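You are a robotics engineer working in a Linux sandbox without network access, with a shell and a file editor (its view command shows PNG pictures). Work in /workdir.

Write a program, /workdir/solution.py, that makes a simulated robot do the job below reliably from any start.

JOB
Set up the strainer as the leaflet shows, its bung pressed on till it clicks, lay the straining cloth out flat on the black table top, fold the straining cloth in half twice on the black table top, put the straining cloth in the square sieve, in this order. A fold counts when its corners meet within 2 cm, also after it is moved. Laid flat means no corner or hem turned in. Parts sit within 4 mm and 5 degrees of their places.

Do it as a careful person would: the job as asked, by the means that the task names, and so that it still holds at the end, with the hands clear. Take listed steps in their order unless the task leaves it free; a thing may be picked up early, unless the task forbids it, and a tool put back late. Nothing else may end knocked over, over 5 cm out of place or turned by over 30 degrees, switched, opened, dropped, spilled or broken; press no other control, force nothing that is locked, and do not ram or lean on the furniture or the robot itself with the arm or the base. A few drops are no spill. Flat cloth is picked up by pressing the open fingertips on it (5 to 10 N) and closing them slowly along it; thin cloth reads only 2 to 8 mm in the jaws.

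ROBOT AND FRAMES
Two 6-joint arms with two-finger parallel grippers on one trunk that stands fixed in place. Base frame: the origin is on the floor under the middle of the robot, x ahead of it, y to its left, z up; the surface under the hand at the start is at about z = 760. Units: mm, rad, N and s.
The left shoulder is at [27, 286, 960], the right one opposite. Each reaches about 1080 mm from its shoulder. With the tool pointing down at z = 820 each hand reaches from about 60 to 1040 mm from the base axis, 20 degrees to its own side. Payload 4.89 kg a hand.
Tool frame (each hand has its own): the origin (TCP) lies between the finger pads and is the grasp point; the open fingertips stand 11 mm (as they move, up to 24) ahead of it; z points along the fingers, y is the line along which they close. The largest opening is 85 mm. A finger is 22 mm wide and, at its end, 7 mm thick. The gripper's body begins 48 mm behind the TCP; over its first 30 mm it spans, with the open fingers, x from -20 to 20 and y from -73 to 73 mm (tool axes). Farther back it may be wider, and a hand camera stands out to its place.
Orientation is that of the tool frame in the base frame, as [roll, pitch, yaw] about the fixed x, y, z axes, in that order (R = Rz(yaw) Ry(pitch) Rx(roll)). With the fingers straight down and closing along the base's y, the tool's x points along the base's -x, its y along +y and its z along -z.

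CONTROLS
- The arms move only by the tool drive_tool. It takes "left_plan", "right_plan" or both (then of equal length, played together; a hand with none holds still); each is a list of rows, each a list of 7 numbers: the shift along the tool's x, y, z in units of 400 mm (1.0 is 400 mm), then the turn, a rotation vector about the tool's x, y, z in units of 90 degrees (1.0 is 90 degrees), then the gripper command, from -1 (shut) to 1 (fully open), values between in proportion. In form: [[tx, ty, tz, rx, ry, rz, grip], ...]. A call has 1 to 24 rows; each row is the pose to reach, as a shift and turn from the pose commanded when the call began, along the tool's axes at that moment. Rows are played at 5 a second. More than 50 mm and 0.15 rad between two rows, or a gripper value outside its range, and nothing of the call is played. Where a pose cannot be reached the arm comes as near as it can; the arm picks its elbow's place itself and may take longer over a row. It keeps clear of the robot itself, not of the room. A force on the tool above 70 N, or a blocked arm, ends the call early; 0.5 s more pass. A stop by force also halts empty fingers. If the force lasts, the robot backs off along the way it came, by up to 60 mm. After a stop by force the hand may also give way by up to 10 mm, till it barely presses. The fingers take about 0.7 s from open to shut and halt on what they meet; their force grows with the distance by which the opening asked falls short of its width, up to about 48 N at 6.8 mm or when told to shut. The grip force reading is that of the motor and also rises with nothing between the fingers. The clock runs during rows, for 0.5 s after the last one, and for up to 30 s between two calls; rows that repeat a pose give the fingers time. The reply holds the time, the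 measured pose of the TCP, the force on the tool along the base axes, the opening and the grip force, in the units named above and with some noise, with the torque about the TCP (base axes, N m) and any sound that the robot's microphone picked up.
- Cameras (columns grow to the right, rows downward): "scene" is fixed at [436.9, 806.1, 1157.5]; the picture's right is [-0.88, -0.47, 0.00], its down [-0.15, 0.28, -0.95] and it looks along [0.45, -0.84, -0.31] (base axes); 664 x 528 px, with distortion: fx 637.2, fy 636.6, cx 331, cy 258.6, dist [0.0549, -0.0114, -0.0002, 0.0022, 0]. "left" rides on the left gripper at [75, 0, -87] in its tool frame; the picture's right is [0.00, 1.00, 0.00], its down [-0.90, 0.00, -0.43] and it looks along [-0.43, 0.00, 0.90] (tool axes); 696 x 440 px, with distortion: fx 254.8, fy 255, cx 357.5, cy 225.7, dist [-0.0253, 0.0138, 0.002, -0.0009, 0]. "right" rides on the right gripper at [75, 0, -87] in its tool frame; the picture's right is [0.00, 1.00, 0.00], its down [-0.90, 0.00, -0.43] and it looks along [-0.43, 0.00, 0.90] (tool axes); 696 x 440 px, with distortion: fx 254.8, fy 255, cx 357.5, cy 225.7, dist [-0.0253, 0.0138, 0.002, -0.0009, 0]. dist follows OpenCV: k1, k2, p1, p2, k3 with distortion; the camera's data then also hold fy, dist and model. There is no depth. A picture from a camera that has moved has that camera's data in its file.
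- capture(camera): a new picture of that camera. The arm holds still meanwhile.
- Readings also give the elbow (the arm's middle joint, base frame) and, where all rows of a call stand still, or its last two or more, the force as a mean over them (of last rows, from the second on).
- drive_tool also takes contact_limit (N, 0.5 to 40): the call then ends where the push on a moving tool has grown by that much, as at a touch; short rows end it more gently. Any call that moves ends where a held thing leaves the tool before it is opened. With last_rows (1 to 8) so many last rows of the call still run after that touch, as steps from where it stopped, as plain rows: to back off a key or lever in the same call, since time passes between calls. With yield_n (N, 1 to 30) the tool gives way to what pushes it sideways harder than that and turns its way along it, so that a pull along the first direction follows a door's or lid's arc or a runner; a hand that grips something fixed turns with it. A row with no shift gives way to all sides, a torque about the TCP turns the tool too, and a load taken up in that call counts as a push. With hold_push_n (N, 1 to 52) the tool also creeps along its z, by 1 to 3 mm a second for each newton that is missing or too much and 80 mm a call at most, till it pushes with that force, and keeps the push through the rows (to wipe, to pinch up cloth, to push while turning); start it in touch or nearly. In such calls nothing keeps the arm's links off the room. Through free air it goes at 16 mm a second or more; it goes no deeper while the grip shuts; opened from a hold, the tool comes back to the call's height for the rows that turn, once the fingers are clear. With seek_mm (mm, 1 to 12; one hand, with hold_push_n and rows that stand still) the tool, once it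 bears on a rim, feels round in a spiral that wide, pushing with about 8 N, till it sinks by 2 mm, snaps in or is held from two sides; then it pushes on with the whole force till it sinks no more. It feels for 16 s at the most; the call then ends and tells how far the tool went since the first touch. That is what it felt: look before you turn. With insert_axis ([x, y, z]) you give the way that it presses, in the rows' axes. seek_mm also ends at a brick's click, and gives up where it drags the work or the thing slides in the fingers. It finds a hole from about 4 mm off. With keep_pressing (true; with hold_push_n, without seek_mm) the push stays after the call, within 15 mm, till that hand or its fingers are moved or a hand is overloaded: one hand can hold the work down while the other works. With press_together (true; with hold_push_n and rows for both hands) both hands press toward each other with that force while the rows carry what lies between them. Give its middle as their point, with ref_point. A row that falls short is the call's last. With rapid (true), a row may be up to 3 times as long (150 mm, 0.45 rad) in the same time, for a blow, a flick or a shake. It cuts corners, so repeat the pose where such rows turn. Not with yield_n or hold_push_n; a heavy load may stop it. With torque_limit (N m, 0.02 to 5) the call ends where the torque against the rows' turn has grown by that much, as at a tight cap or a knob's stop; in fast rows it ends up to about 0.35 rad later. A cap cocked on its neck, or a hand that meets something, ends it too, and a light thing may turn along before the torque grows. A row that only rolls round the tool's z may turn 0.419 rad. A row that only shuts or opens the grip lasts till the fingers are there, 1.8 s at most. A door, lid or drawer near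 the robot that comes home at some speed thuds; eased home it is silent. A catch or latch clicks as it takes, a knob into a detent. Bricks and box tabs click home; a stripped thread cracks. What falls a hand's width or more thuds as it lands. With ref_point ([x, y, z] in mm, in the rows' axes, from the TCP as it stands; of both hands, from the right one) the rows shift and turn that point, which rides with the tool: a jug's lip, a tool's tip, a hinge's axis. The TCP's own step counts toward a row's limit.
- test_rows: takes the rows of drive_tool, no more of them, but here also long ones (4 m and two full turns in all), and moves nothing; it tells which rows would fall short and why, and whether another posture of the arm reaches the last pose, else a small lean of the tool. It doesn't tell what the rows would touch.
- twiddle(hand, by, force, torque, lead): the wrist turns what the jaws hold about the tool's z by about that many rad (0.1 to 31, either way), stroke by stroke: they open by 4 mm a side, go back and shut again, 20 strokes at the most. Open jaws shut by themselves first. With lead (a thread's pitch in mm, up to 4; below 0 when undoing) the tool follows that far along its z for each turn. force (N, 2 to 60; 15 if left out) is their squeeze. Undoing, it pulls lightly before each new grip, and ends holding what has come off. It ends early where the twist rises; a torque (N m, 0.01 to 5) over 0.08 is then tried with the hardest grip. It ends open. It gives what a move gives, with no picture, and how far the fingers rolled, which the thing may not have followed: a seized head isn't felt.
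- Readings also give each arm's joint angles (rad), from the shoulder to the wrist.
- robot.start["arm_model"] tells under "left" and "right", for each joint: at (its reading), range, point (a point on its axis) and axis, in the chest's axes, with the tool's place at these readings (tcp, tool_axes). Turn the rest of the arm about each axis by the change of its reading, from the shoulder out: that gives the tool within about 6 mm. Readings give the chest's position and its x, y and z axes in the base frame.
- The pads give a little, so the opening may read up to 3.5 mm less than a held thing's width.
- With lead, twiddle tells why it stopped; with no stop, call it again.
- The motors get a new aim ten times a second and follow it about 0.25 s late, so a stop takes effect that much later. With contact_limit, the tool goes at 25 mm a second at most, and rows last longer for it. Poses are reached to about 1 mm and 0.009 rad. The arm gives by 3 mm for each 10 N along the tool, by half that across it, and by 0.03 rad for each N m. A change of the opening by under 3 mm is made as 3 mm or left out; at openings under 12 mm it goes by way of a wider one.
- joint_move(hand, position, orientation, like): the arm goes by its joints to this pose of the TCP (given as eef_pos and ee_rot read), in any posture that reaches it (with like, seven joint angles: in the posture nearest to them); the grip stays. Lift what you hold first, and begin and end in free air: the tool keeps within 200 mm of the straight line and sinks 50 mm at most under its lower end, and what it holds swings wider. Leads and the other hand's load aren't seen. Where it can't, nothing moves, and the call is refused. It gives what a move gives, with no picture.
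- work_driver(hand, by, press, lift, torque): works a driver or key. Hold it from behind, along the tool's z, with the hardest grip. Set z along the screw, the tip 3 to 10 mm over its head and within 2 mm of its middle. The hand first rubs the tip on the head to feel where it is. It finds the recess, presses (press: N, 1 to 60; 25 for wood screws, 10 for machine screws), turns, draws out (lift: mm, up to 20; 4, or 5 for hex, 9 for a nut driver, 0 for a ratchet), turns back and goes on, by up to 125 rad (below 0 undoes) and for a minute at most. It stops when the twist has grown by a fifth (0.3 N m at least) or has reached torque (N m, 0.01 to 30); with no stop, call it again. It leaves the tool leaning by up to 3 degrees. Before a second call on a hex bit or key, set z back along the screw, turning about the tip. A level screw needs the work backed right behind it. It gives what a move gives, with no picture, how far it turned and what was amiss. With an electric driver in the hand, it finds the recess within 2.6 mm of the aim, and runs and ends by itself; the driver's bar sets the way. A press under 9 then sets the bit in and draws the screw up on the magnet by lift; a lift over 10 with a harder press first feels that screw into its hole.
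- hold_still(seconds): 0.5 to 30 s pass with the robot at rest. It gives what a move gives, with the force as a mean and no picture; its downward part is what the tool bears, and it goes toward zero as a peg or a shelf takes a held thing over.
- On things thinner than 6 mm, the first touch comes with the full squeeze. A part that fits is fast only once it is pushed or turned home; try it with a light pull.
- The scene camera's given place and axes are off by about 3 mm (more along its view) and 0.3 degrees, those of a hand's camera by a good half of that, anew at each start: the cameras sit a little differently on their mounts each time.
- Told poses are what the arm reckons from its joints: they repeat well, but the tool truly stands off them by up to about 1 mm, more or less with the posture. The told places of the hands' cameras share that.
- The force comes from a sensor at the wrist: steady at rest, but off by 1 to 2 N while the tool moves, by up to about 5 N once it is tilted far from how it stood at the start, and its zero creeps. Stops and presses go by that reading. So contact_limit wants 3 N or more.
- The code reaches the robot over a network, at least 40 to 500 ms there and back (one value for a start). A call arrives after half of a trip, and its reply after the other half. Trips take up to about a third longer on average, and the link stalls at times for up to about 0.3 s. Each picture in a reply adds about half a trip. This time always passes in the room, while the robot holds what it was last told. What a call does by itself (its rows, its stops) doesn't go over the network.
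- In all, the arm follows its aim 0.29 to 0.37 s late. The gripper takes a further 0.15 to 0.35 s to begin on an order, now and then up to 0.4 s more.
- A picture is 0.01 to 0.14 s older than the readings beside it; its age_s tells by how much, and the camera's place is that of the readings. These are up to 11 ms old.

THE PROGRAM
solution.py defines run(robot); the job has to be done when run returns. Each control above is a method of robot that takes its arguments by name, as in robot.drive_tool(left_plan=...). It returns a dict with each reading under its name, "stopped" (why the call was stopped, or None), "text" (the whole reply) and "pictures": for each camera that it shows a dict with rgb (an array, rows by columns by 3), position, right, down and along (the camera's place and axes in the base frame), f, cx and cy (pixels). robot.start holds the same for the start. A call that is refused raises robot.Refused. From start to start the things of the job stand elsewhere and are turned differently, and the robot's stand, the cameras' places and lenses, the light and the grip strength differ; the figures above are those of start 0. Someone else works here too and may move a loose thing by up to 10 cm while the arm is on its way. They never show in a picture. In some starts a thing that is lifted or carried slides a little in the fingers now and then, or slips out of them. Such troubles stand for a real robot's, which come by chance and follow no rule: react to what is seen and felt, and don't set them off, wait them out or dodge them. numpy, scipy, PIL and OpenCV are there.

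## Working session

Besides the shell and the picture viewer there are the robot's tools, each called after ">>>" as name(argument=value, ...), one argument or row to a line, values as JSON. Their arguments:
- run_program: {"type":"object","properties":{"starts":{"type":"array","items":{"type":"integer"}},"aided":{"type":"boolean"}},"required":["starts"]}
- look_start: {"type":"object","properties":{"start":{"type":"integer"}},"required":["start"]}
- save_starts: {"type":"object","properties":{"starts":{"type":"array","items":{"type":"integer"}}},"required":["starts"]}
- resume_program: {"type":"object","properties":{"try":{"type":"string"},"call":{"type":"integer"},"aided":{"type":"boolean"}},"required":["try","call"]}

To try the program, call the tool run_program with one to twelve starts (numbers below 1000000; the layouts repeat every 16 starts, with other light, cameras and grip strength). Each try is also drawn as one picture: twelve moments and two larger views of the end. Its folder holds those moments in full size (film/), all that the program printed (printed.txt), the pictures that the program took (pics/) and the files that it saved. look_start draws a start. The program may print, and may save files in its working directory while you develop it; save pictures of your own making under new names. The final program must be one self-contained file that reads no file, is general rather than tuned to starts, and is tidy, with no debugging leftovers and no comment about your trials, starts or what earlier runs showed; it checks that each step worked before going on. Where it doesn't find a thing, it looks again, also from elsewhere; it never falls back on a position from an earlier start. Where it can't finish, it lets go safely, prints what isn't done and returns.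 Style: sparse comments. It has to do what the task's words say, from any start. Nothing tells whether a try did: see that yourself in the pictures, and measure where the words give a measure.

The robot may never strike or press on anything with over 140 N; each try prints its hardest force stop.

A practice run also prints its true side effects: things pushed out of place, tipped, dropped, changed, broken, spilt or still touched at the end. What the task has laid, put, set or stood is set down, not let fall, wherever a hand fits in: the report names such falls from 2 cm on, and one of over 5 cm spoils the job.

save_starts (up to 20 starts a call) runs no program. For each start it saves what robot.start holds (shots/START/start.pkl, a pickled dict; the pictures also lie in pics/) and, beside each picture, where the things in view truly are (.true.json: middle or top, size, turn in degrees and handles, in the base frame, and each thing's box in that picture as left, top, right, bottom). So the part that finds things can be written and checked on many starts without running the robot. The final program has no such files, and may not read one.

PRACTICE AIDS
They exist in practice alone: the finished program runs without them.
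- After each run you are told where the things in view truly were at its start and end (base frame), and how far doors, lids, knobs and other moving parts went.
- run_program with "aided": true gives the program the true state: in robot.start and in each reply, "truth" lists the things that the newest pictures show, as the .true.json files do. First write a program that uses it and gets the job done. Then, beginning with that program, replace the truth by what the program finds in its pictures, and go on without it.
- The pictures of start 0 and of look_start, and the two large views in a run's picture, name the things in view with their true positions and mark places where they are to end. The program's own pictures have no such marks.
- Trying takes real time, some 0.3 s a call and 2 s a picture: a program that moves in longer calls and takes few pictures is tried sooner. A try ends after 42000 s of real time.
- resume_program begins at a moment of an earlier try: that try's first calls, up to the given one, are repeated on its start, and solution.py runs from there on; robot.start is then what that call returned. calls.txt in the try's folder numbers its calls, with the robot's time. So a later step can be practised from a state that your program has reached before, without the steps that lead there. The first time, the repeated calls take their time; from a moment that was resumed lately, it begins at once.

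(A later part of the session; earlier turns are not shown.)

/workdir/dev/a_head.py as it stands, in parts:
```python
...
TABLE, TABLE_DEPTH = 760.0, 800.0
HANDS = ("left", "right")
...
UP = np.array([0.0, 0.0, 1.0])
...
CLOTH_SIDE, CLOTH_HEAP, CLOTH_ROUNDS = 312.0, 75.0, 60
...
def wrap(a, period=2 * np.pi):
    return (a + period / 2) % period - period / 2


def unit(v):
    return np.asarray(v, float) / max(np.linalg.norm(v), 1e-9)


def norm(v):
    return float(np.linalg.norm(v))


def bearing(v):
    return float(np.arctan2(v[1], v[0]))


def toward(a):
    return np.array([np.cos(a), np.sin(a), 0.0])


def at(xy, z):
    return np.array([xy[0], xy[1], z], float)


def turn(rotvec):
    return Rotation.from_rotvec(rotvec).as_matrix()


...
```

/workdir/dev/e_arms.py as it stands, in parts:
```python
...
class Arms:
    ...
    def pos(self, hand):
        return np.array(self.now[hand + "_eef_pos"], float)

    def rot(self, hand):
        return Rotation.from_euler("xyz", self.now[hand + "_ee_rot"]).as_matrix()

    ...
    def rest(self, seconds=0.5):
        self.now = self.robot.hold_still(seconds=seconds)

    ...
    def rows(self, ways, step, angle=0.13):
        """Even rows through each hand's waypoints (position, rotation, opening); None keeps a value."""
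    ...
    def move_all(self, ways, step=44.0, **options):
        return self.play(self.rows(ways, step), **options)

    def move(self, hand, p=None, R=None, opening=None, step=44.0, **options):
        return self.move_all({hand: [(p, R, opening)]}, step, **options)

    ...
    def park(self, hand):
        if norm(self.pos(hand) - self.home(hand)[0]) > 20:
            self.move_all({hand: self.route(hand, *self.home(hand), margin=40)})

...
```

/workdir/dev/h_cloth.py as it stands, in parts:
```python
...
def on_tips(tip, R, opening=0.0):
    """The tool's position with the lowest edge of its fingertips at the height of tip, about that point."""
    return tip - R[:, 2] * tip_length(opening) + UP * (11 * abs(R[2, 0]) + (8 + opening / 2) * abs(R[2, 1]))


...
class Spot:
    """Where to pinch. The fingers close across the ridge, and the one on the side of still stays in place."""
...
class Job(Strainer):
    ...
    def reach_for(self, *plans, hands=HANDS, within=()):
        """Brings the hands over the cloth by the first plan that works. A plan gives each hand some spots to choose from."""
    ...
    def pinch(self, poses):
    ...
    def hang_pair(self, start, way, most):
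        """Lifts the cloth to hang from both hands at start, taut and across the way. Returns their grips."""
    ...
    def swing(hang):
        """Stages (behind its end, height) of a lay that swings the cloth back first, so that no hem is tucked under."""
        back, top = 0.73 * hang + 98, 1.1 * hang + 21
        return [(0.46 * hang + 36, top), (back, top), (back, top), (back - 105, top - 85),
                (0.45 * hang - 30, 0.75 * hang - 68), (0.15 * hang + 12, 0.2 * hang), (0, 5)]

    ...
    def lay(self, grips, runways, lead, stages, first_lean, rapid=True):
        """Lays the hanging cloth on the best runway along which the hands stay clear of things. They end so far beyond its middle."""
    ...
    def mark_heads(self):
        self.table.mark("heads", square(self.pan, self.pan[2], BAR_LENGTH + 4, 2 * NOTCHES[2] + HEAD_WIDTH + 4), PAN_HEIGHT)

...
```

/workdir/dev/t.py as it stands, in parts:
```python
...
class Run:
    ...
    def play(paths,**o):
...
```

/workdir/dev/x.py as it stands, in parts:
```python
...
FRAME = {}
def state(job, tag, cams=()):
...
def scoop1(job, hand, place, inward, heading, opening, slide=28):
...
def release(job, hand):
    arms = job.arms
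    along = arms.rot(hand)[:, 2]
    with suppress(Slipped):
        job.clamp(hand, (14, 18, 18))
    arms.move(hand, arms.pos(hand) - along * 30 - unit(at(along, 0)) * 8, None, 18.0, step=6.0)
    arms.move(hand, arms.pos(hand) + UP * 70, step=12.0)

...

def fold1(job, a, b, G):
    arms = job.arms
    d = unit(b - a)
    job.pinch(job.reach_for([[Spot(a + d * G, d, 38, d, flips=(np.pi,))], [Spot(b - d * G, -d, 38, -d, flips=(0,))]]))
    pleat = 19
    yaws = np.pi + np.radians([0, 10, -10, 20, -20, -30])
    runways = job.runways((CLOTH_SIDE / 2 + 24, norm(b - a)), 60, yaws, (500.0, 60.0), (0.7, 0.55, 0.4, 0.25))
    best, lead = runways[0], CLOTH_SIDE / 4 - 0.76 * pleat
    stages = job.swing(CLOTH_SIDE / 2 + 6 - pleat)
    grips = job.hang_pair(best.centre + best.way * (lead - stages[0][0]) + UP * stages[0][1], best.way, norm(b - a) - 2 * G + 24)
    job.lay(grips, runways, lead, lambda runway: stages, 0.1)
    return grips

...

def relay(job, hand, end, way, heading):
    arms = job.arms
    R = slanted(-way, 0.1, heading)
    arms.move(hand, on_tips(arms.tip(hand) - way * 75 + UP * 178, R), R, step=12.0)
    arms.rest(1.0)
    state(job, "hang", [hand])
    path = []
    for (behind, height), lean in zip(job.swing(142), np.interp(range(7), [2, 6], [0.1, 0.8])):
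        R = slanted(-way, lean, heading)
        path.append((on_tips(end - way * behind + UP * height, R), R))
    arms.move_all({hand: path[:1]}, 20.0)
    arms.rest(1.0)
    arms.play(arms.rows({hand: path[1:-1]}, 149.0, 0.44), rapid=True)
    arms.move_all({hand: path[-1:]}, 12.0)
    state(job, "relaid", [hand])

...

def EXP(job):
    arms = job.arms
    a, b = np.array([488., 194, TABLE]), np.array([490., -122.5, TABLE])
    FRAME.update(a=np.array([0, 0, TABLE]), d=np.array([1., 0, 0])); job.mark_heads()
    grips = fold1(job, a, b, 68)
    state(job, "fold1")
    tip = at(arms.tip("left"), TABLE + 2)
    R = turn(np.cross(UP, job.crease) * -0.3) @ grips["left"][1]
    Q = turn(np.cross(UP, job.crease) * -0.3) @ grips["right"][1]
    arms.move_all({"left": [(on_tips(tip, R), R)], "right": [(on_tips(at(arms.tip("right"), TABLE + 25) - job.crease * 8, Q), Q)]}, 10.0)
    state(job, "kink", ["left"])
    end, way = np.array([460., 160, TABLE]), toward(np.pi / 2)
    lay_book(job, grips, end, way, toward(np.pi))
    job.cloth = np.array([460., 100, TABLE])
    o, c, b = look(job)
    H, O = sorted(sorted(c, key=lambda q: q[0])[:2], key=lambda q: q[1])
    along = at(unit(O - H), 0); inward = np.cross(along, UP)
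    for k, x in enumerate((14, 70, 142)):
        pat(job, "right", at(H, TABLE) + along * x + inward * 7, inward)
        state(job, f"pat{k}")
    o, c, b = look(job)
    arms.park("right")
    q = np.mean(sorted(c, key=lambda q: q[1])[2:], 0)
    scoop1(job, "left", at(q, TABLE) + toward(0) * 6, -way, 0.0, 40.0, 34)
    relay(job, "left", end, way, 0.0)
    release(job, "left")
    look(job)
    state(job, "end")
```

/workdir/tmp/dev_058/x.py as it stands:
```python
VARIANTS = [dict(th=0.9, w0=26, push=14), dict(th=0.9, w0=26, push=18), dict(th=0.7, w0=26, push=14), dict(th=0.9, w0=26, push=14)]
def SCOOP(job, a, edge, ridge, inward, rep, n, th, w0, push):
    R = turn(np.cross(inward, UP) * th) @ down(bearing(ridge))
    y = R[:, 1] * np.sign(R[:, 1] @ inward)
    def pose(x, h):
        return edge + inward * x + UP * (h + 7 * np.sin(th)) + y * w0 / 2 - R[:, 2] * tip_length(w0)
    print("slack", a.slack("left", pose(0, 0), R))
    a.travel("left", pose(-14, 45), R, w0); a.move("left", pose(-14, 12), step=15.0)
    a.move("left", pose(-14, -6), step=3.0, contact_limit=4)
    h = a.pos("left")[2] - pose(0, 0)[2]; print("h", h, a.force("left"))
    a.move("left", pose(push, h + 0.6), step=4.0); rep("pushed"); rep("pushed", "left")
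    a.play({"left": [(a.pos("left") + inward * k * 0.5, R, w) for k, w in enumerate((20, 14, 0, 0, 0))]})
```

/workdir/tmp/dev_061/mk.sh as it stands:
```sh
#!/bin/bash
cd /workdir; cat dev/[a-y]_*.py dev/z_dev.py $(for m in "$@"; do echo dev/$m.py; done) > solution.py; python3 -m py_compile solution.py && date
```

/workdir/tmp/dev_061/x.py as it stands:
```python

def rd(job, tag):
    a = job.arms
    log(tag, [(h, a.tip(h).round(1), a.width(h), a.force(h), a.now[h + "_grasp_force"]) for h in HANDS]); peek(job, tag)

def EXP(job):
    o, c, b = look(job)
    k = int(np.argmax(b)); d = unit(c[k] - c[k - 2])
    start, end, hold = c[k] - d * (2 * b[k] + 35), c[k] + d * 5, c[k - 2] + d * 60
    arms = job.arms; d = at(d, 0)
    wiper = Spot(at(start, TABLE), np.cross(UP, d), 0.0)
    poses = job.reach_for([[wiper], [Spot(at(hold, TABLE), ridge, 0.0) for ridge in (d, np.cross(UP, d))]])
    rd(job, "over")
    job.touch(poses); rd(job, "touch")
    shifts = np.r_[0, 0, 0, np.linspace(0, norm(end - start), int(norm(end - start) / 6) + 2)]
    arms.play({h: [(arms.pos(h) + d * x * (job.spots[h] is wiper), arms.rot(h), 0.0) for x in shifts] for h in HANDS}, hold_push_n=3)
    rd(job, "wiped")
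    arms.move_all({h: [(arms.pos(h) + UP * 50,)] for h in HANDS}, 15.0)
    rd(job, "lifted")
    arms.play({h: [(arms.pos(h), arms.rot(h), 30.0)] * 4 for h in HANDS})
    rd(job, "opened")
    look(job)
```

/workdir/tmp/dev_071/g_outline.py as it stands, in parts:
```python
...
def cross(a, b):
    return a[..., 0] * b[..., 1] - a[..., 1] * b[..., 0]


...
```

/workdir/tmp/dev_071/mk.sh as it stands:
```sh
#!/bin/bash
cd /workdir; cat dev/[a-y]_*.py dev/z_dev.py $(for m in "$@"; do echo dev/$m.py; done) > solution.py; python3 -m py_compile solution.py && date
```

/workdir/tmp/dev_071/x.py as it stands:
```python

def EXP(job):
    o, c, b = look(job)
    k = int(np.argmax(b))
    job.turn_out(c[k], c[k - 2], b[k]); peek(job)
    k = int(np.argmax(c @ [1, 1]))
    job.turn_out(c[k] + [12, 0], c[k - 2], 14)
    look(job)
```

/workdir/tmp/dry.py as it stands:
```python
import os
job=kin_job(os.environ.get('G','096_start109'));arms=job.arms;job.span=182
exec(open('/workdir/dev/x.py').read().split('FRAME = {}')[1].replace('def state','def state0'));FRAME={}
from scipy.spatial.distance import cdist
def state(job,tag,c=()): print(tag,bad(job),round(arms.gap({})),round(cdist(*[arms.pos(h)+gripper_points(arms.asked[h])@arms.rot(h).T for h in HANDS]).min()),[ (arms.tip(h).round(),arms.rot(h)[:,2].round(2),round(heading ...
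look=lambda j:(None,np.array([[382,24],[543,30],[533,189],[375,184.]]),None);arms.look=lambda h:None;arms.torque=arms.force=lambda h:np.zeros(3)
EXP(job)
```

View /workdir/tmp/a.png

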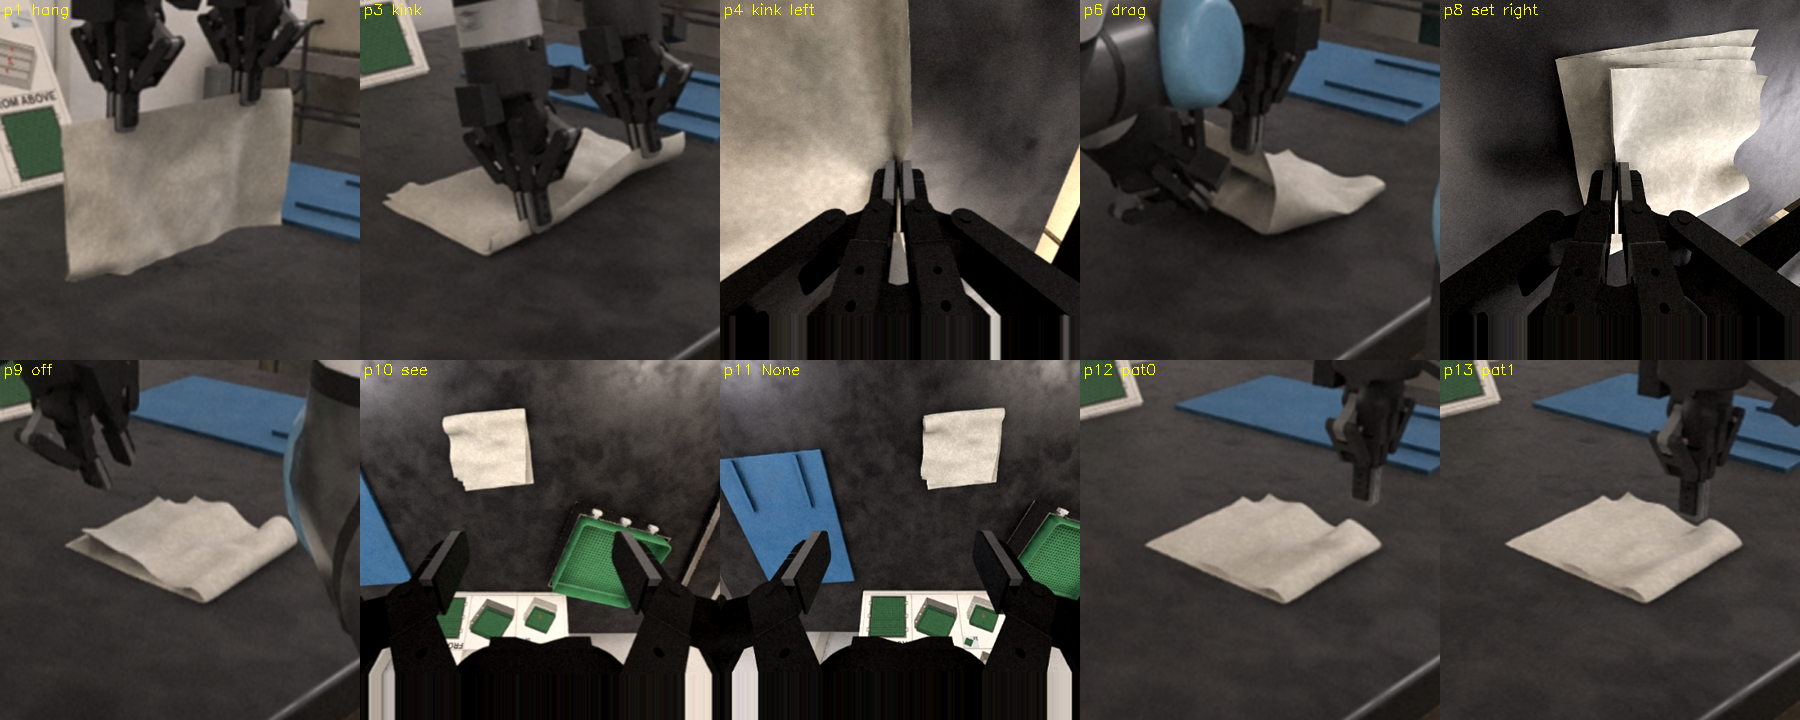

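```bash
cd /workdir; python3 - <<'E'
s=open('dev/x.py').read()
head=s[:s.index('def fold1')]
keep=s[s.index('def relay'):s.index('def EXP')]
body='''def fold1(job, a, b, Ga, Gb):
    arms = job.arms
    d = unit(b - a); m = (a + b) / 2
    job.pinch(job.reach_for([[Spot(m - d * Ga, d, 38, d, flips=(np.pi,))], [Spot(m + d * Gb, -d, 38, -d, flips=(0,))]]))
    pleat = 19
    yaws = np.pi + np.radians([0, 10, -10, 20, -20, -30])
    runways = job.runways((CLOTH_SIDE / 2 + 24, norm(b - a)), 60, yaws, (500.0, 60.0), (0.7, 0.55, 0.4, 0.25))
    best, lead = runways[0], CLOTH_SIDE / 4 - 0.76 * pleat
    stages = job.swing(CLOTH_SIDE / 2 + 6 - pleat)
    grips = job.hang_pair(best.centre + best.way * (lead - stages[0][0]) + UP * stages[0][1], best.way, Ga + Gb + 24)
    grips = {h: (unit(grips[h][0]) * G, grips[h][1]) for h, G in zip(HANDS, (Ga, Gb))}
    job.lay(grips, runways, lead, lambda runway: stages, 0.1)
    return grips

def book(grips, corner, way, spine, angles, leans, rise=0.0):
    poses = {}
    for h, angle, lean, up in zip(HANDS, angles, leans, (0, rise)):
        page = way * np.sin(angle) - spine * np.cos(angle)
        R = turn(np.cross(UP, way) * lean) @ turn(UP * wrap(bearing(page) - bearing(grips[h][0]))) @ grips[h][1]
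        poses[h] = on_tips(corner + page * norm(grips[h][0]) + UP * up, R), R
    return poses

def lay_book(job, grips, end, way, spine, drag=80):
    arms = job.arms
    lead, trail = HANDS
    top = 182
    start = end - way * (101 + drag) + UP * top
    across = unit(grips[lead][0])
    ways = {h: [] for h in HANDS}
    over = at(arms.tip(lead) - grips[lead][0] - job.crease * 90, TABLE + top)
    for f, o in ((0, np.pi / 2), (0.2, 1.25), (0.4, 0.9), (0.6, 0.6), (0.8, 0.35), (1, 0.12)):
        spin = turn(UP * wrap(bearing(way) - bearing(across)) * (f - 1))
        lean = np.interp(o, [0.35, 0.9, np.pi / 2], [0.46, 0.25, 0])
        for h, pose in book(grips, over + (start - over) * f, spin @ way, spin @ spine, (o, -o), (lean, -lean)).items():
            ways[h].append(pose)
    arms.move_all(ways, 14.0)
    arms.rest(1.0)
    state(job, "book", HANDS)
    ways = {h: [] for h in HANDS}
    for behind, height, lean, o, rise in ((202, top, 0.46, 0.12, 0), (202, top, 0.46, 0.12, 0), (97, 92, 0.6, 0.07, 4), (34, 38, 0.72, 0.03, 8), (20, 22, 0.8, 0, 10), (0, 8, 0.85, 0, 10), (-drag, 5, 0.85, 0, 10)):
        for h, pose in book(grips, end - way * (behind + drag) + UP * height, way, spine, (o, -0.12), (lean, lean - 0.92), rise).items():
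            ways[h].append(pose)
    arms.play(arms.rows({h: w[:-2] for h, w in ways.items()}, 149.0, 0.44), rapid=True)
    arms.move_all({h: w[-2:-1] for h, w in ways.items()}, 12.0)
    state(job, "laid")
    arms.move_all({h: w[-1:] for h, w in ways.items()}, 12.0)
    state(job, "drag", HANDS)
    arms.play({lead: [(arms.pos(lead), arms.rot(lead), x) for x in (13, 13, 13)]})
    along = arms.rot(lead)[:, 2]
    arms.move(lead, arms.pos(lead) - along * 30 + way * 10, None, 13.0, step=6.0)
    arms.move(lead, arms.pos(lead) + way * 230 + UP * 150, step=30.0)
    arms.move(trail, *book(grips, end + UP * 8, way, spine, (0, 0), (0, 0.5))[trail], step=6.0)
    state(job, "set", [trail])
    arms.play({trail: [(arms.pos(trail), arms.rot(trail), x) for x in (14, 26, 26)]})
    arms.move_all({trail: [(arms.pos(trail) + way * 27 + UP * 12,), (arms.pos(trail) + way * 37 + UP * 85,)]}, 12.0)
    state(job, "off")

'''
exp='''def EXP(job):
    arms = job.arms
    a, b = np.array([488., 191, TABLE]), np.array([490., -121, TABLE])
    FRAME.update(a=np.array([0, 0, TABLE]), d=np.array([1., 0, 0])); job.mark_heads()
    grips = fold1(job, a, b, 63, 115)
    state(job, "fold1")
    tip = at(arms.tip("left"), TABLE + 2)
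    R = turn(np.cross(UP, job.crease) * -0.3) @ grips["left"][1]
    Q = turn(np.cross(UP, job.crease) * -0.3) @ grips["right"][1]
    arms.move_all({"left": [(on_tips(tip, R), R)], "right": [(on_tips(at(arms.tip("right"), TABLE + 25) - job.crease * 8, Q), Q)]}, 10.0)
    end, way = np.array([390., 160, TABLE]), toward(np.pi / 2)
    lay_book(job, grips, end, way, toward(np.pi))
    job.cloth = np.array([460., 100, TABLE])
    o, c, b = look(job)
    arms.park("right")
    q = np.mean(sorted(c, key=lambda q: q[1])[2:], 0)
    scoop1(job, "left", at(q, TABLE) - toward(0) * 8, -way, 0.0, 40.0, 34)
    relay(job, "left", end + toward(0) * 70, way, 0.0)
    release(job, "left")
    look(job)
    state(job, "end")
'''
open('dev/x.py','w').write(head+body+keep+exp)
E
dev/mk.sh stdata m18 x; dev/py < tmp/dry.py | cut -c1-200
```

```text
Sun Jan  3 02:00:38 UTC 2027
plan [0] [('left', array([489.,  98.]), 0.0), ('right', array([490., -80.]), 0.0)]
pinched [('left', 4.0), ('right', 4.0)]
span 179.99999999999997
lay [437.  61.] [-1.  0.] 1 0 0.7
fold1 {} 36 36 [(array([437., 124., 770.]), array([ 0.64, -0.  , -0.76]), -4.71), (array([437., -54., 770.]), array([ 0.64, -0.  , -0.76]), -4.71)]
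book {('gap', '?'): 0} 0 15 [(array([453., -13., 946.]), array([-0.  , -0.44, -0.9 ]), 0.13), (array([504., -35., 946.]), array([-0.  ,  0.44, -0.9 ]), -3.28)]
laid {('slack', '?'): -14, ('gap', '?'): 0} 5 19 [(array([453.,  80., 774.]), array([ 0.  , -0.75, -0.66]), 0.0), (array([504.,  66., 779.]), array([-0.  ,  0.07, -1.  ]), -3.26)]
drag {('gap', '?'): 5} 5 19 [(array([453., 160., 771.]), array([ 0.  , -0.75, -0.66]), 0.0), (array([504., 146., 776.]), array([-0.  ,  0.07, -1.  ]), -3.26)]
set {('gap', '?'): 5} 91 100 [(array([453., 423., 941.]), array([ 0.  , -0.75, -0.66]), 0.0), (array([505., 160., 772.]), array([ 0.  , -0.48, -0.88]), -3.14)]
off {} 78 82 [(array([453., 423., 941.]), array([ 0.  , -0.75, -0.66]), 0.0), (array([505., 197., 857.]), array([ 0.  , -0.48, -0.88]), -3.14)]
touch {} 609 632 [(array([446., 180., 778.]), array([-0.  , -0.78, -0.62]), -0.0), (array([ 440., -460., 1006.]), array([ 0.,  0., -1.]), 0.0)]
slid {} 577 601 [(array([446., 146., 778.]), array([-0.  , -0.78, -0.62]), -0.0), (array([ 440., -460., 1006.]), array([ 0.,  0., -1.]), 0.0)]
shut {} 594 624 [(array([446., 157., 762.]), array([-0.  , -0.78, -0.62]), -0.0), (array([ 440., -460., 1006.]), array([ 0.,  0., -1.]), 0.0)]
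hang {} 407 445 [(array([446.,  82., 941.]), array([-0. , -0.1, -1. ]), -0.0), (array([ 440., -460., 1006.]), array([ 0.,  0., -1.]), 0.0)]
relaid {} 585 616 [(array([460., 160., 771.]), array([ 0.  , -0.72, -0.7 ]), 0.0), (array([ 440., -460., 1006.]), array([ 0.,  0., -1.]), 0.0)]
end {} 587 618 [(array([460., 190., 862.]), array([ 0.  , -0.72, -0.7 ]), 0.0), (array([ 440., -460., 1006.]), array([ 0.,  0., -1.]), 0.0)]
```

```bash
cd /workdir; sed -i 's/np.array(\[390., 160, TABLE\])/np.array([390., 175, TABLE])/; s/spine, drag=80/spine, drag=65/' dev/x.py; dev/mk.sh stdata m18 x; dev/py < tmp/dry.py | cut -c1-60
```

```text
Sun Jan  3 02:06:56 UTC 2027
plan [0] [('left', array([489.,  98.]), 0.0), ('right', arra
pinched [('left', 4.0), ('right', 4.0)]
span 179.99999999999997
lay [437.  61.] [-1.  0.] 1 0 0.7
fold1 {} 36 36 [(array([437., 124., 770.]), array([ 0.64, -0
book {('gap', '?'): 0} 0 15 [(array([453.,  17., 946.]), arr
laid {('gap', '?'): 0} 5 19 [(array([453., 110., 774.]), arr
drag {('gap', '?'): 5} 5 19 [(array([453., 175., 771.]), arr
set {('gap', '?'): 5} 91 100 [(array([453., 438., 941.]), ar
off {} 78 82 [(array([453., 438., 941.]), array([ 0.  , -0.7
touch {} 609 632 [(array([446., 180., 778.]), array([-0.  , 
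slid {} 577 601 [(array([446., 146., 778.]), array([-0.  , -
shut {} 594 624 [(array([446., 157., 762.]), array([-0.  , -
hang {} 407 445 [(array([446.,  82., 941.]), array([-0. , -0
relaid {} 599 630 [(array([460., 175., 771.]), array([ 0.  ,
end {} 602 632 [(array([460., 205., 862.]), array([ 0.  , -0
```

>>> resume_program(
  try="096_start109",
  call=286,
  aided=true,
)

```text
start 109: the program ran to its end; ended at 628 s after 70 calls; force stops 0; side effects: none; picture: runs/107_start109/film.png
truly, at the start (base frame, mm): straining pan middle [719.0, 371.0, 790.0], turned -17.0 degrees; support bar middle [494.0, -309.0, 781.0], turned -85.0 degrees; support bar middle [540.0, -305.0, 781.0], turned -85.0 degrees; support bar middle [585.0, -301.0, 781.0], turned -85.0 degrees; square sieve middle [774.0, -347.0, 786.0], turned -131.0 degrees; drain bung middle [423.0, 261.0, 772.0], turned -119.0 degrees; straining cloth middle [659.0, 8.0, 782.0], its own corners [[626.0, -18.0, 761.0], [708.0, -55.0, 761.0], [724.0, 2.0, 818.0], [543.0, 118.0, 761.0]], 26% lying open; black table top top [675.0, 100.0, 760.0], turned 0.0 degrees; square sieve top [774.0, -347.0, 772.0], turned -131.0 degrees; sieve board middle [661.0, -294.0, 768.0], turned -85.0 degrees; aluminium guide bar middle [700.0, 630.0, 769.0], turned -2.0 degrees
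truly, at the end (base frame, mm): straining pan middle [719.0, 371.0, 790.0], turned -17.0 degrees; support bar middle [698.0, 305.0, 803.0], turned 163.0 degrees; support bar middle [720.0, 371.0, 803.0], turned -17.0 degrees; support bar middle [739.0, 438.0, 803.0], turned -17.0 degrees; square sieve middle [718.0, 371.0, 827.0], turned 163.0 degrees; straining cloth middle [475.0, 89.0, 765.0], its own corners [[557.0, 23.0, 761.0], [551.0, 21.0, 772.0], [562.0, 25.0, 761.0], [529.0, 10.0, 764.0]], 26% lying open; black table top top [675.0, 100.0, 760.0], turned 0.0 degrees; square sieve top [718.0, 371.0, 813.0], turned -17.0 degrees
```

```bash
cd /workdir; dev/hp 440 5 book,drag,off,touch,hang,relaid,end
```

```text
107_start109
[1 0s p0] plan [0] [('left', array([489.,  98.]), 0.0), ('right', array([490., -80.]), 0.0)]
[6 542s p0] pinched [('left', 1.8), ('right', 2.1)]
[8 548s p0] span 177.0926063819474
[9 548s p1] lay [437.  61.] [-1.  0.] 1 0 0.7
[14 554s p2] RESULT fold1 [(1.8, 0.3, 9.5), (2.1, -0.3, 10.0)] [[578, 218, 6], [579, -97, 1], [579, -96, 8], [583, 205, 6]] gap 315
[19 566s p3] RESULT book [(1.8, -2.1, 185.0), (2.1, -0.2, 185.7)] [[515, 41, 34], [538, -10, 43], [548, 7, 48], [497, 35, 32]] gap 61
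[24 569s p6] RESULT laid [(1.8, -3.2, 14.1), (2.1, 0.0, 18.3)] [[557, -18, 1], [543, -36, 11], [560, -20, 1], [528, -36, 2]] gap 35
[26 571s p7] RESULT drag [(1.8, -3.3, 11.2), (2.1, -0.4, 15.4)] [[553, 38, 1], [540, 27, 12], [558, 40, 1], [524, 25, 3]] gap 37
[33 580s p10] RESULT set [(12.9, -3.3, 181.6), (2.1, 0.0, 12.1)] [[553, 38, 1], [546, 36, 12], [558, 40, 1], [524, 26, 4]] gap 36
[37 584s p12] RESULT off [(12.9, -3.4, 181.6), (25.9, 0.0, 97.2)] [[553, 38, 1], [546, 36, 12], [558, 40, 1], [524, 26, 3]] gap 36
[41 591s p14] quad [[398.0, 30.0], [558.0, 38.0], [546.0, 191.0], [388.0, 188.0]] [160. 153. 157. 158.] [3. 5. 1. 3.] 9.5 0.259 0.0
[46 601s p15] RESULT touch [(39.5, -2.3, 20.3), (85.0, 0.0, 258.6)] [[553, 38, 1], [546, 36, 12], [558, 40, 1], [524, 26, 3]] gap 36
[49 604s p17] RESULT slid [(39.9, -2.7, 20.8), (85.0, 0.0, 258.6)] [[557, 23, 1], [551, 21, 12], [562, 25, 1], [529, 10, 4]] gap 36
[52 606s p19] RESULT shut [(0.0, -1.3, 5.2), (85.0, -0.2, 258.7)] [[557, 23, 1], [551, 21, 12], [562, 25, 1], [529, 10, 4]] gap 36
[56 612s p21] RESULT hang [(0.0, -0.9, 183.7), (85.0, 0.1, 258.6)] [[557, 23, 1], [551, 21, 12], [562, 25, 1], [529, 10, 4]] gap 36
[62 618s p23] RESULT relaid [(0.0, -3.1, 10.4), (85.0, -0.7, 258.5)] [[557, 23, 1], [551, 21, 12], [562, 25, 1], [529, 10, 4]] gap 36
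[69 627s p26] quad [[400.0, 9.0], [561.0, 21.0], [544.0, 177.0], [388.0, 168.0]] [161. 156. 157. 160.] [3. 5. 1. 3.] 7.5 0.262 0.0
[70 627s p27] RESULT end [(85.0, -0.5, 342.2), (85.0, -0.1, 341.9)] [[557, 23, 1], [551, 21, 12], [562, 25, 1], [529, 10, 4]] gap 36
```

View /workdir/tmp/a.png

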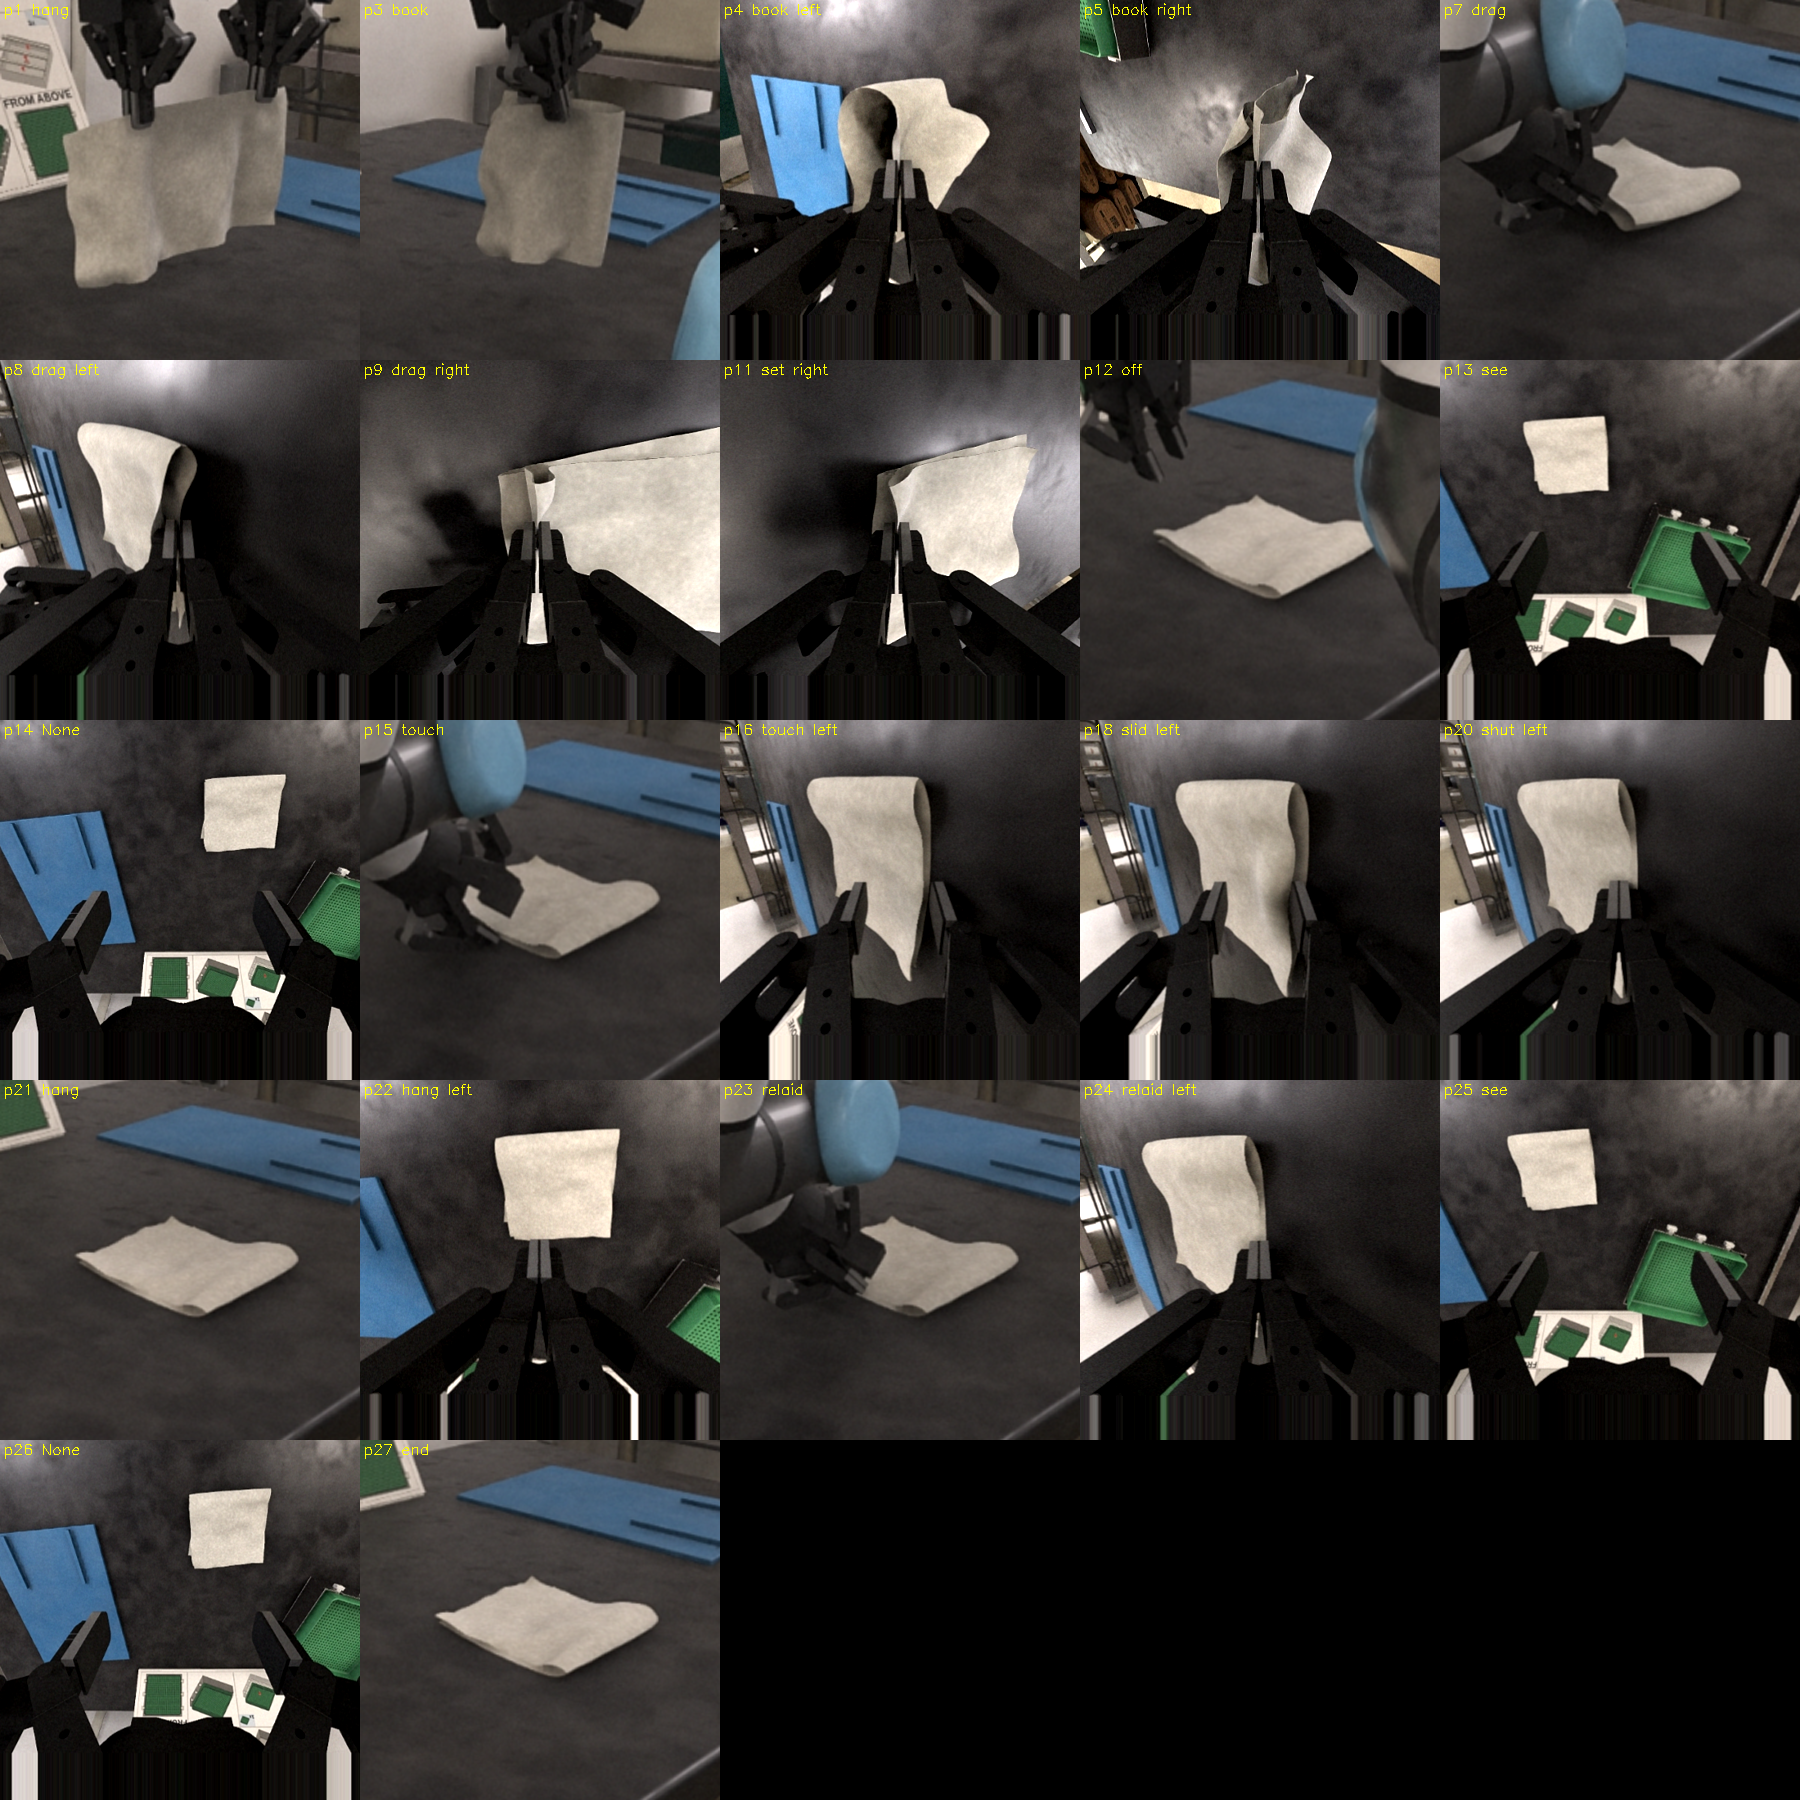

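```bash
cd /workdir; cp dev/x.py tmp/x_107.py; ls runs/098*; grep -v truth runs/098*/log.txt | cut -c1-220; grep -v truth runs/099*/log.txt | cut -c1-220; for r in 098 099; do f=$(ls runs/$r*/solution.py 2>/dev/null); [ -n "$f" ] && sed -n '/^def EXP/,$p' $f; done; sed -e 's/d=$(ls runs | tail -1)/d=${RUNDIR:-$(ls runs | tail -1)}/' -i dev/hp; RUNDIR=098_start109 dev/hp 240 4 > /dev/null
```

```text
calls.txt
clock.txt
film
film.png
log.txt
meta.pkl
pics
printed.txt
solution.py
state.pkl
[5 566s p0] edge 42.3 [ 0.3 -0.1  6.7] torque 0.2718423801632938
[7 569s p1] edge 21.7 [1.6 1.4 7.2] torque 0.19172433803154854
[9 570s p2] edge 16.4 [2.1 0.5 5.3] torque 0.15098213986222692
[11 572s p3] edge 2.8 [1.5 1.  6.7] torque 0.010868726645779396
[13 572s p5] RESULT edge [(84.7, -0.1, 258.3), (2.8, 6.7, 0.6)] [[183, 117, 4], [163, -147, 1], [163, -146, 8], [182, 118, 7]] gap 265
[15 574s p6] RESULT lean [(84.7, -0.1, 258.3), (2.8, 0.1, 7.2)] [[182, 118, 4], [162, -146, 1], [163, -145, 8], [181, 119, 7]] gap 265
[17 574s p7] plan [0] [('left', array([436.,  62.]), 0.0)]
[22 587s p7] pinched [('left', 2.1)]
[23 587s p8] RESULT both [(2.1, -0.4, 8.2), (2.8, 0.0, 7.0)] [[167, 122, 4], [139, -150, 1], [139, -150, 8], [166, 123, 7]] gap 275
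[25 595s p8] span 102.5148318562678
[27 595s p10] RESULT hung [(1.8, -1.6, 187.0), (2.8, 0.1, 186.4)] [[146, -117, 111], [96, -49, 20], [85, -100, 73], [174, -116, 105]] gap 133
[29 595s p12] lay [434.  61.] [-1.  0.] 1 0 0.5
[34 602s p13] RESULT laid [(1.8, 1.4, 11.6), (2.8, 0.6, 12.6)] [[8, -111, 7], [83, -40, 9], [22, -111, 1], [39, -97, 4]] gap 103
[38 608s p15] RESULT off [(44.1, -0.6, 95.2), (43.8, -0.5, 96.3)] [[3, -112, 6], [80, -44, 9], [16, -112, 1], [34, -100, 4]] gap 102
[41 612s p17] quad [[394.0, -19.0], [519.0, -43.0], [573.0, 134.0], [421.0, 134.0]] [127. 185. 152. 155.] [5. 1. 7. 1.] 40.8 0.28 0.0
[42 612s p18] RESULT end [(84.7, -0.3, 341.4), (85.0, 0.1, 341.3)] [[3, -112, 6], [80, -44, 9], [16, -112, 1], [34, -100, 4]] gap 102
[5 568s p0] edge 3.8 [-0.9 -0.4  6.6] torque 0.01016923852425382
[6 568s p1] RESULT edge [(84.7, 0.0, 258.3), (3.8, 6.6, 0.6)] [[310, -75, 5], [0, -60, 1], [1, -65, 5], [306, -75, 8]] gap 310
[9 570s p3] RESULT up [(84.7, -0.1, 258.2), (2.4, -0.3, 44.2)] [[308, -76, 5], [-3, -37, 1], [12, -65, 44], [303, -76, 8]] gap 313
[12 573s p5] RESULT mid [(84.7, 0.2, 258.2), (2.4, 0.4, 109.1)] [[301, -78, 5], [97, -19, 67], [154, -76, 105], [297, -78, 9]] gap 221
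[14 576s p6] RESULT high [(84.7, 0.1, 258.2), (2.4, -0.1, 42.5)] [[302, -78, 4], [210, -3, 14], [293, -77, 38], [297, -78, 9]] gap 119
[16 578s p7] RESULT low [(84.7, 0.0, 258.3), (2.4, 0.4, 10.2)] [[301, -78, 3], [214, 2, 21], [276, -65, 15], [298, -78, 7]] gap 119
[19 580s p9] RESULT open [(84.7, -0.1, 258.3), (22.4, 2.5, 10.1)] [[304, -78, 2], [209, 2, 13], [285, -61, 23], [300, -79, 5]] gap 124
[21 583s p10]    >> right hand out of reach, approached as far as the arm can: row 7 (row 7: joint 3 at its end (1 is at the shoulder); short by 7.0 mm and 0.0 rad)
[21 583s p10] Traceback (most recent call last):
  File "solution.py", line 2622, in run
    main(Spy(robot))
    ~~~~^^^^^^^^^^^^
  File "solution.py", line 2652, in main
    EXP(job)
    ~~~^^^^^
  File "solution.py", line 2712, in EXP
    arms.move_all({"right": [(arms.pos("right") - along * 14 + u * 36,), (arms.pos("right") - along * 90 + u * 36,)]}, 8.0)
    ~~~~~~~~~~~~~^^^^^^^^^^^^^^^^^^^^^^^^^^^^^^^^^^^^^^^^^^^^^^^^^^^^^^^^^^^^^^^^^^^^^^^^^^^^^^^^^^^^^^^^^^^^^^^^^^^^^^^^^^
  File "solution.py", line 868, in move_all
    return self.play(self.rows(ways, step), **options)
           ~~~~~~~~~^^^^^^^^^^^^^^^^^^^^^^^^^^^^^^^^^^
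  File "solution.py", line 842, in play
    raise Mishap(f"the {hand} hand can't get there")
<run_path>.Mishap: the right hand can't get there

def EXP(job):
    arms = job.arms
    a, b = np.array([420.5, 61.5, TABLE]), np.array([581.5, 63.5, TABLE])
    d = unit(b - a); FRAME.update(a=a, d=d); job.folds = 1; job.mark_heads()
    ridge = np.cross(-d, UP); w0, t = 42, 1.2
    hem = Spot(b - d * (38 - w0 / 2), ridge, w0, -d, -d, slant=ridge * roll(w0, t))
    R = turn(hem.slant) @ down(np.pi / 2)
    poses = {"right": (on_tips(hem.place, R, w0), R)}
    arms.park("left")
    arms.move_all({"right": arms.route("right", poses["right"][0] + UP * 60, R, w0)})
    job.touch(poses)
    edge_pinch(job, "right", -d, w0, t, [[42, 42, 42, 42], [38, 34, 30, 30], [26, 22, 18, 18], [14, 0, 0, 0, 0]])
    state(job, "edge")
    R = turn(ridge * 0.55) @ down(np.pi / 2)
    arms.move("right", on_tips(at(arms.tip("right"), TABLE + 5), R), R, step=12.0)
    state(job, "lean", ["right"])
    crease = Spot(a + d * 16, d, 38, d)
    poses = job.reach_for([[crease]], hands=["left"])
    job.pinch(poses)
    job.spots = {"left": crease, "right": hem}; job.stills = {h: np.zeros(3) for h in HANDS}
    state(job, "both")
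    yaws = np.pi + np.radians([0, 10, -10, 20, -20, -30]); pleat = 14
    runways = job.runways((CLOTH_SIDE / 2 + 24, norm(b - a)), 60, yaws, (500.0, 60.0), (0.5, 0.4, 0.25))
    best, lead = runways[0], CLOTH_SIDE / 4 - 0.76 * pleat
    stages = job.swing(CLOTH_SIDE / 2 + 6 - pleat)
    grips = job.hang_pair(best.centre + best.way * (lead - stages[0][0]) + UP * stages[0][1], best.way, 120)
    state(job, "hung", HANDS)
    job.folds = 2
    job.lay(grips, runways, lead, lambda runway: stages, 0.1)
    FRAME.update(a=job.cloth, d=-job.crease)
    state(job, "laid", ["right"])
    with suppress(Slipped): arms.play({h: [(arms.pos(h), arms.rot(h), x) for x in (14, 26, 26)] for h in HANDS})
    back = job.crease * (0.9 * pleat + 10)
    arms.move_all({h: [(arms.pos(h) + back + UP * 12,), (arms.pos(h) + back + job.crease * 10 + unit(offset) * 36 + UP * 85, R, 44.0)]
                   for h, (offset, R) in grips.items()}, 12.0)
    state(job, "off")
    look(job)
    state(job, "end")
def EXP(job):
    arms = job.arms
    a, b = np.array([501.5, -97, TABLE]), np.array([500.6, 222, TABLE])
    u = unit(b - a); FRAME.update(a=a, d=u); job.folds = 1; job.mark_heads()
    ridge = np.cross(u, UP); w0, t = 42, 1.2
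    R0 = down(bearing(ridge))
    R = turn(ridge * roll(w0, t)) @ R0
    poses = {"right": (on_tips(a + u * (38 - w0 / 2), R, w0), R)}
    arms.park("left")
    arms.move_all({"right": arms.route("right", poses["right"][0] + UP * 60, R, w0)})
    job.touch(poses)
    edge_pinch(job, "right", u, w0, t, [[42, 42, 42, 38, 34, 30, 26, 22, 18, 14, 0, 0, 0, 0]])
    state(job, "edge", ["right"])
    def pose(s, z, slant):
        R = turn(ridge * slant) @ R0
        return on_tips(a + u * s + UP * z, R), R
    end = norm(b - a) - 4 - 35
    way = [pose(*k) for k in ((48, 45, 0.2), (95, 95, 0), (160, 108, -0.25), (230, 85, -0.5), (end, 38, -0.6), (end, 5, -0.6))]
    arms.move_all({"right": way[:1]}, 14.0)
    state(job, "up", ["right"])
    arms.move_all({"right": way[1:3]}, 14.0)
    state(job, "mid")
    arms.move_all({"right": way[3:5]}, 14.0)
    state(job, "high")
    arms.move_all({"right": way[5:]}, 8.0)
    state(job, "low", ["right"])
    with suppress(Slipped): job.clamp("right", (14, 22, 22))
    state(job, "open", ["right"])
    along = arms.rot("right")[:, 2]
    arms.move_all({"right": [(arms.pos("right") - along * 14 + u * 36,), (arms.pos("right") - along * 90 + u * 36,)]}, 8.0)
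    state(job, "off")
    look(job)
    state(job, "end")
```

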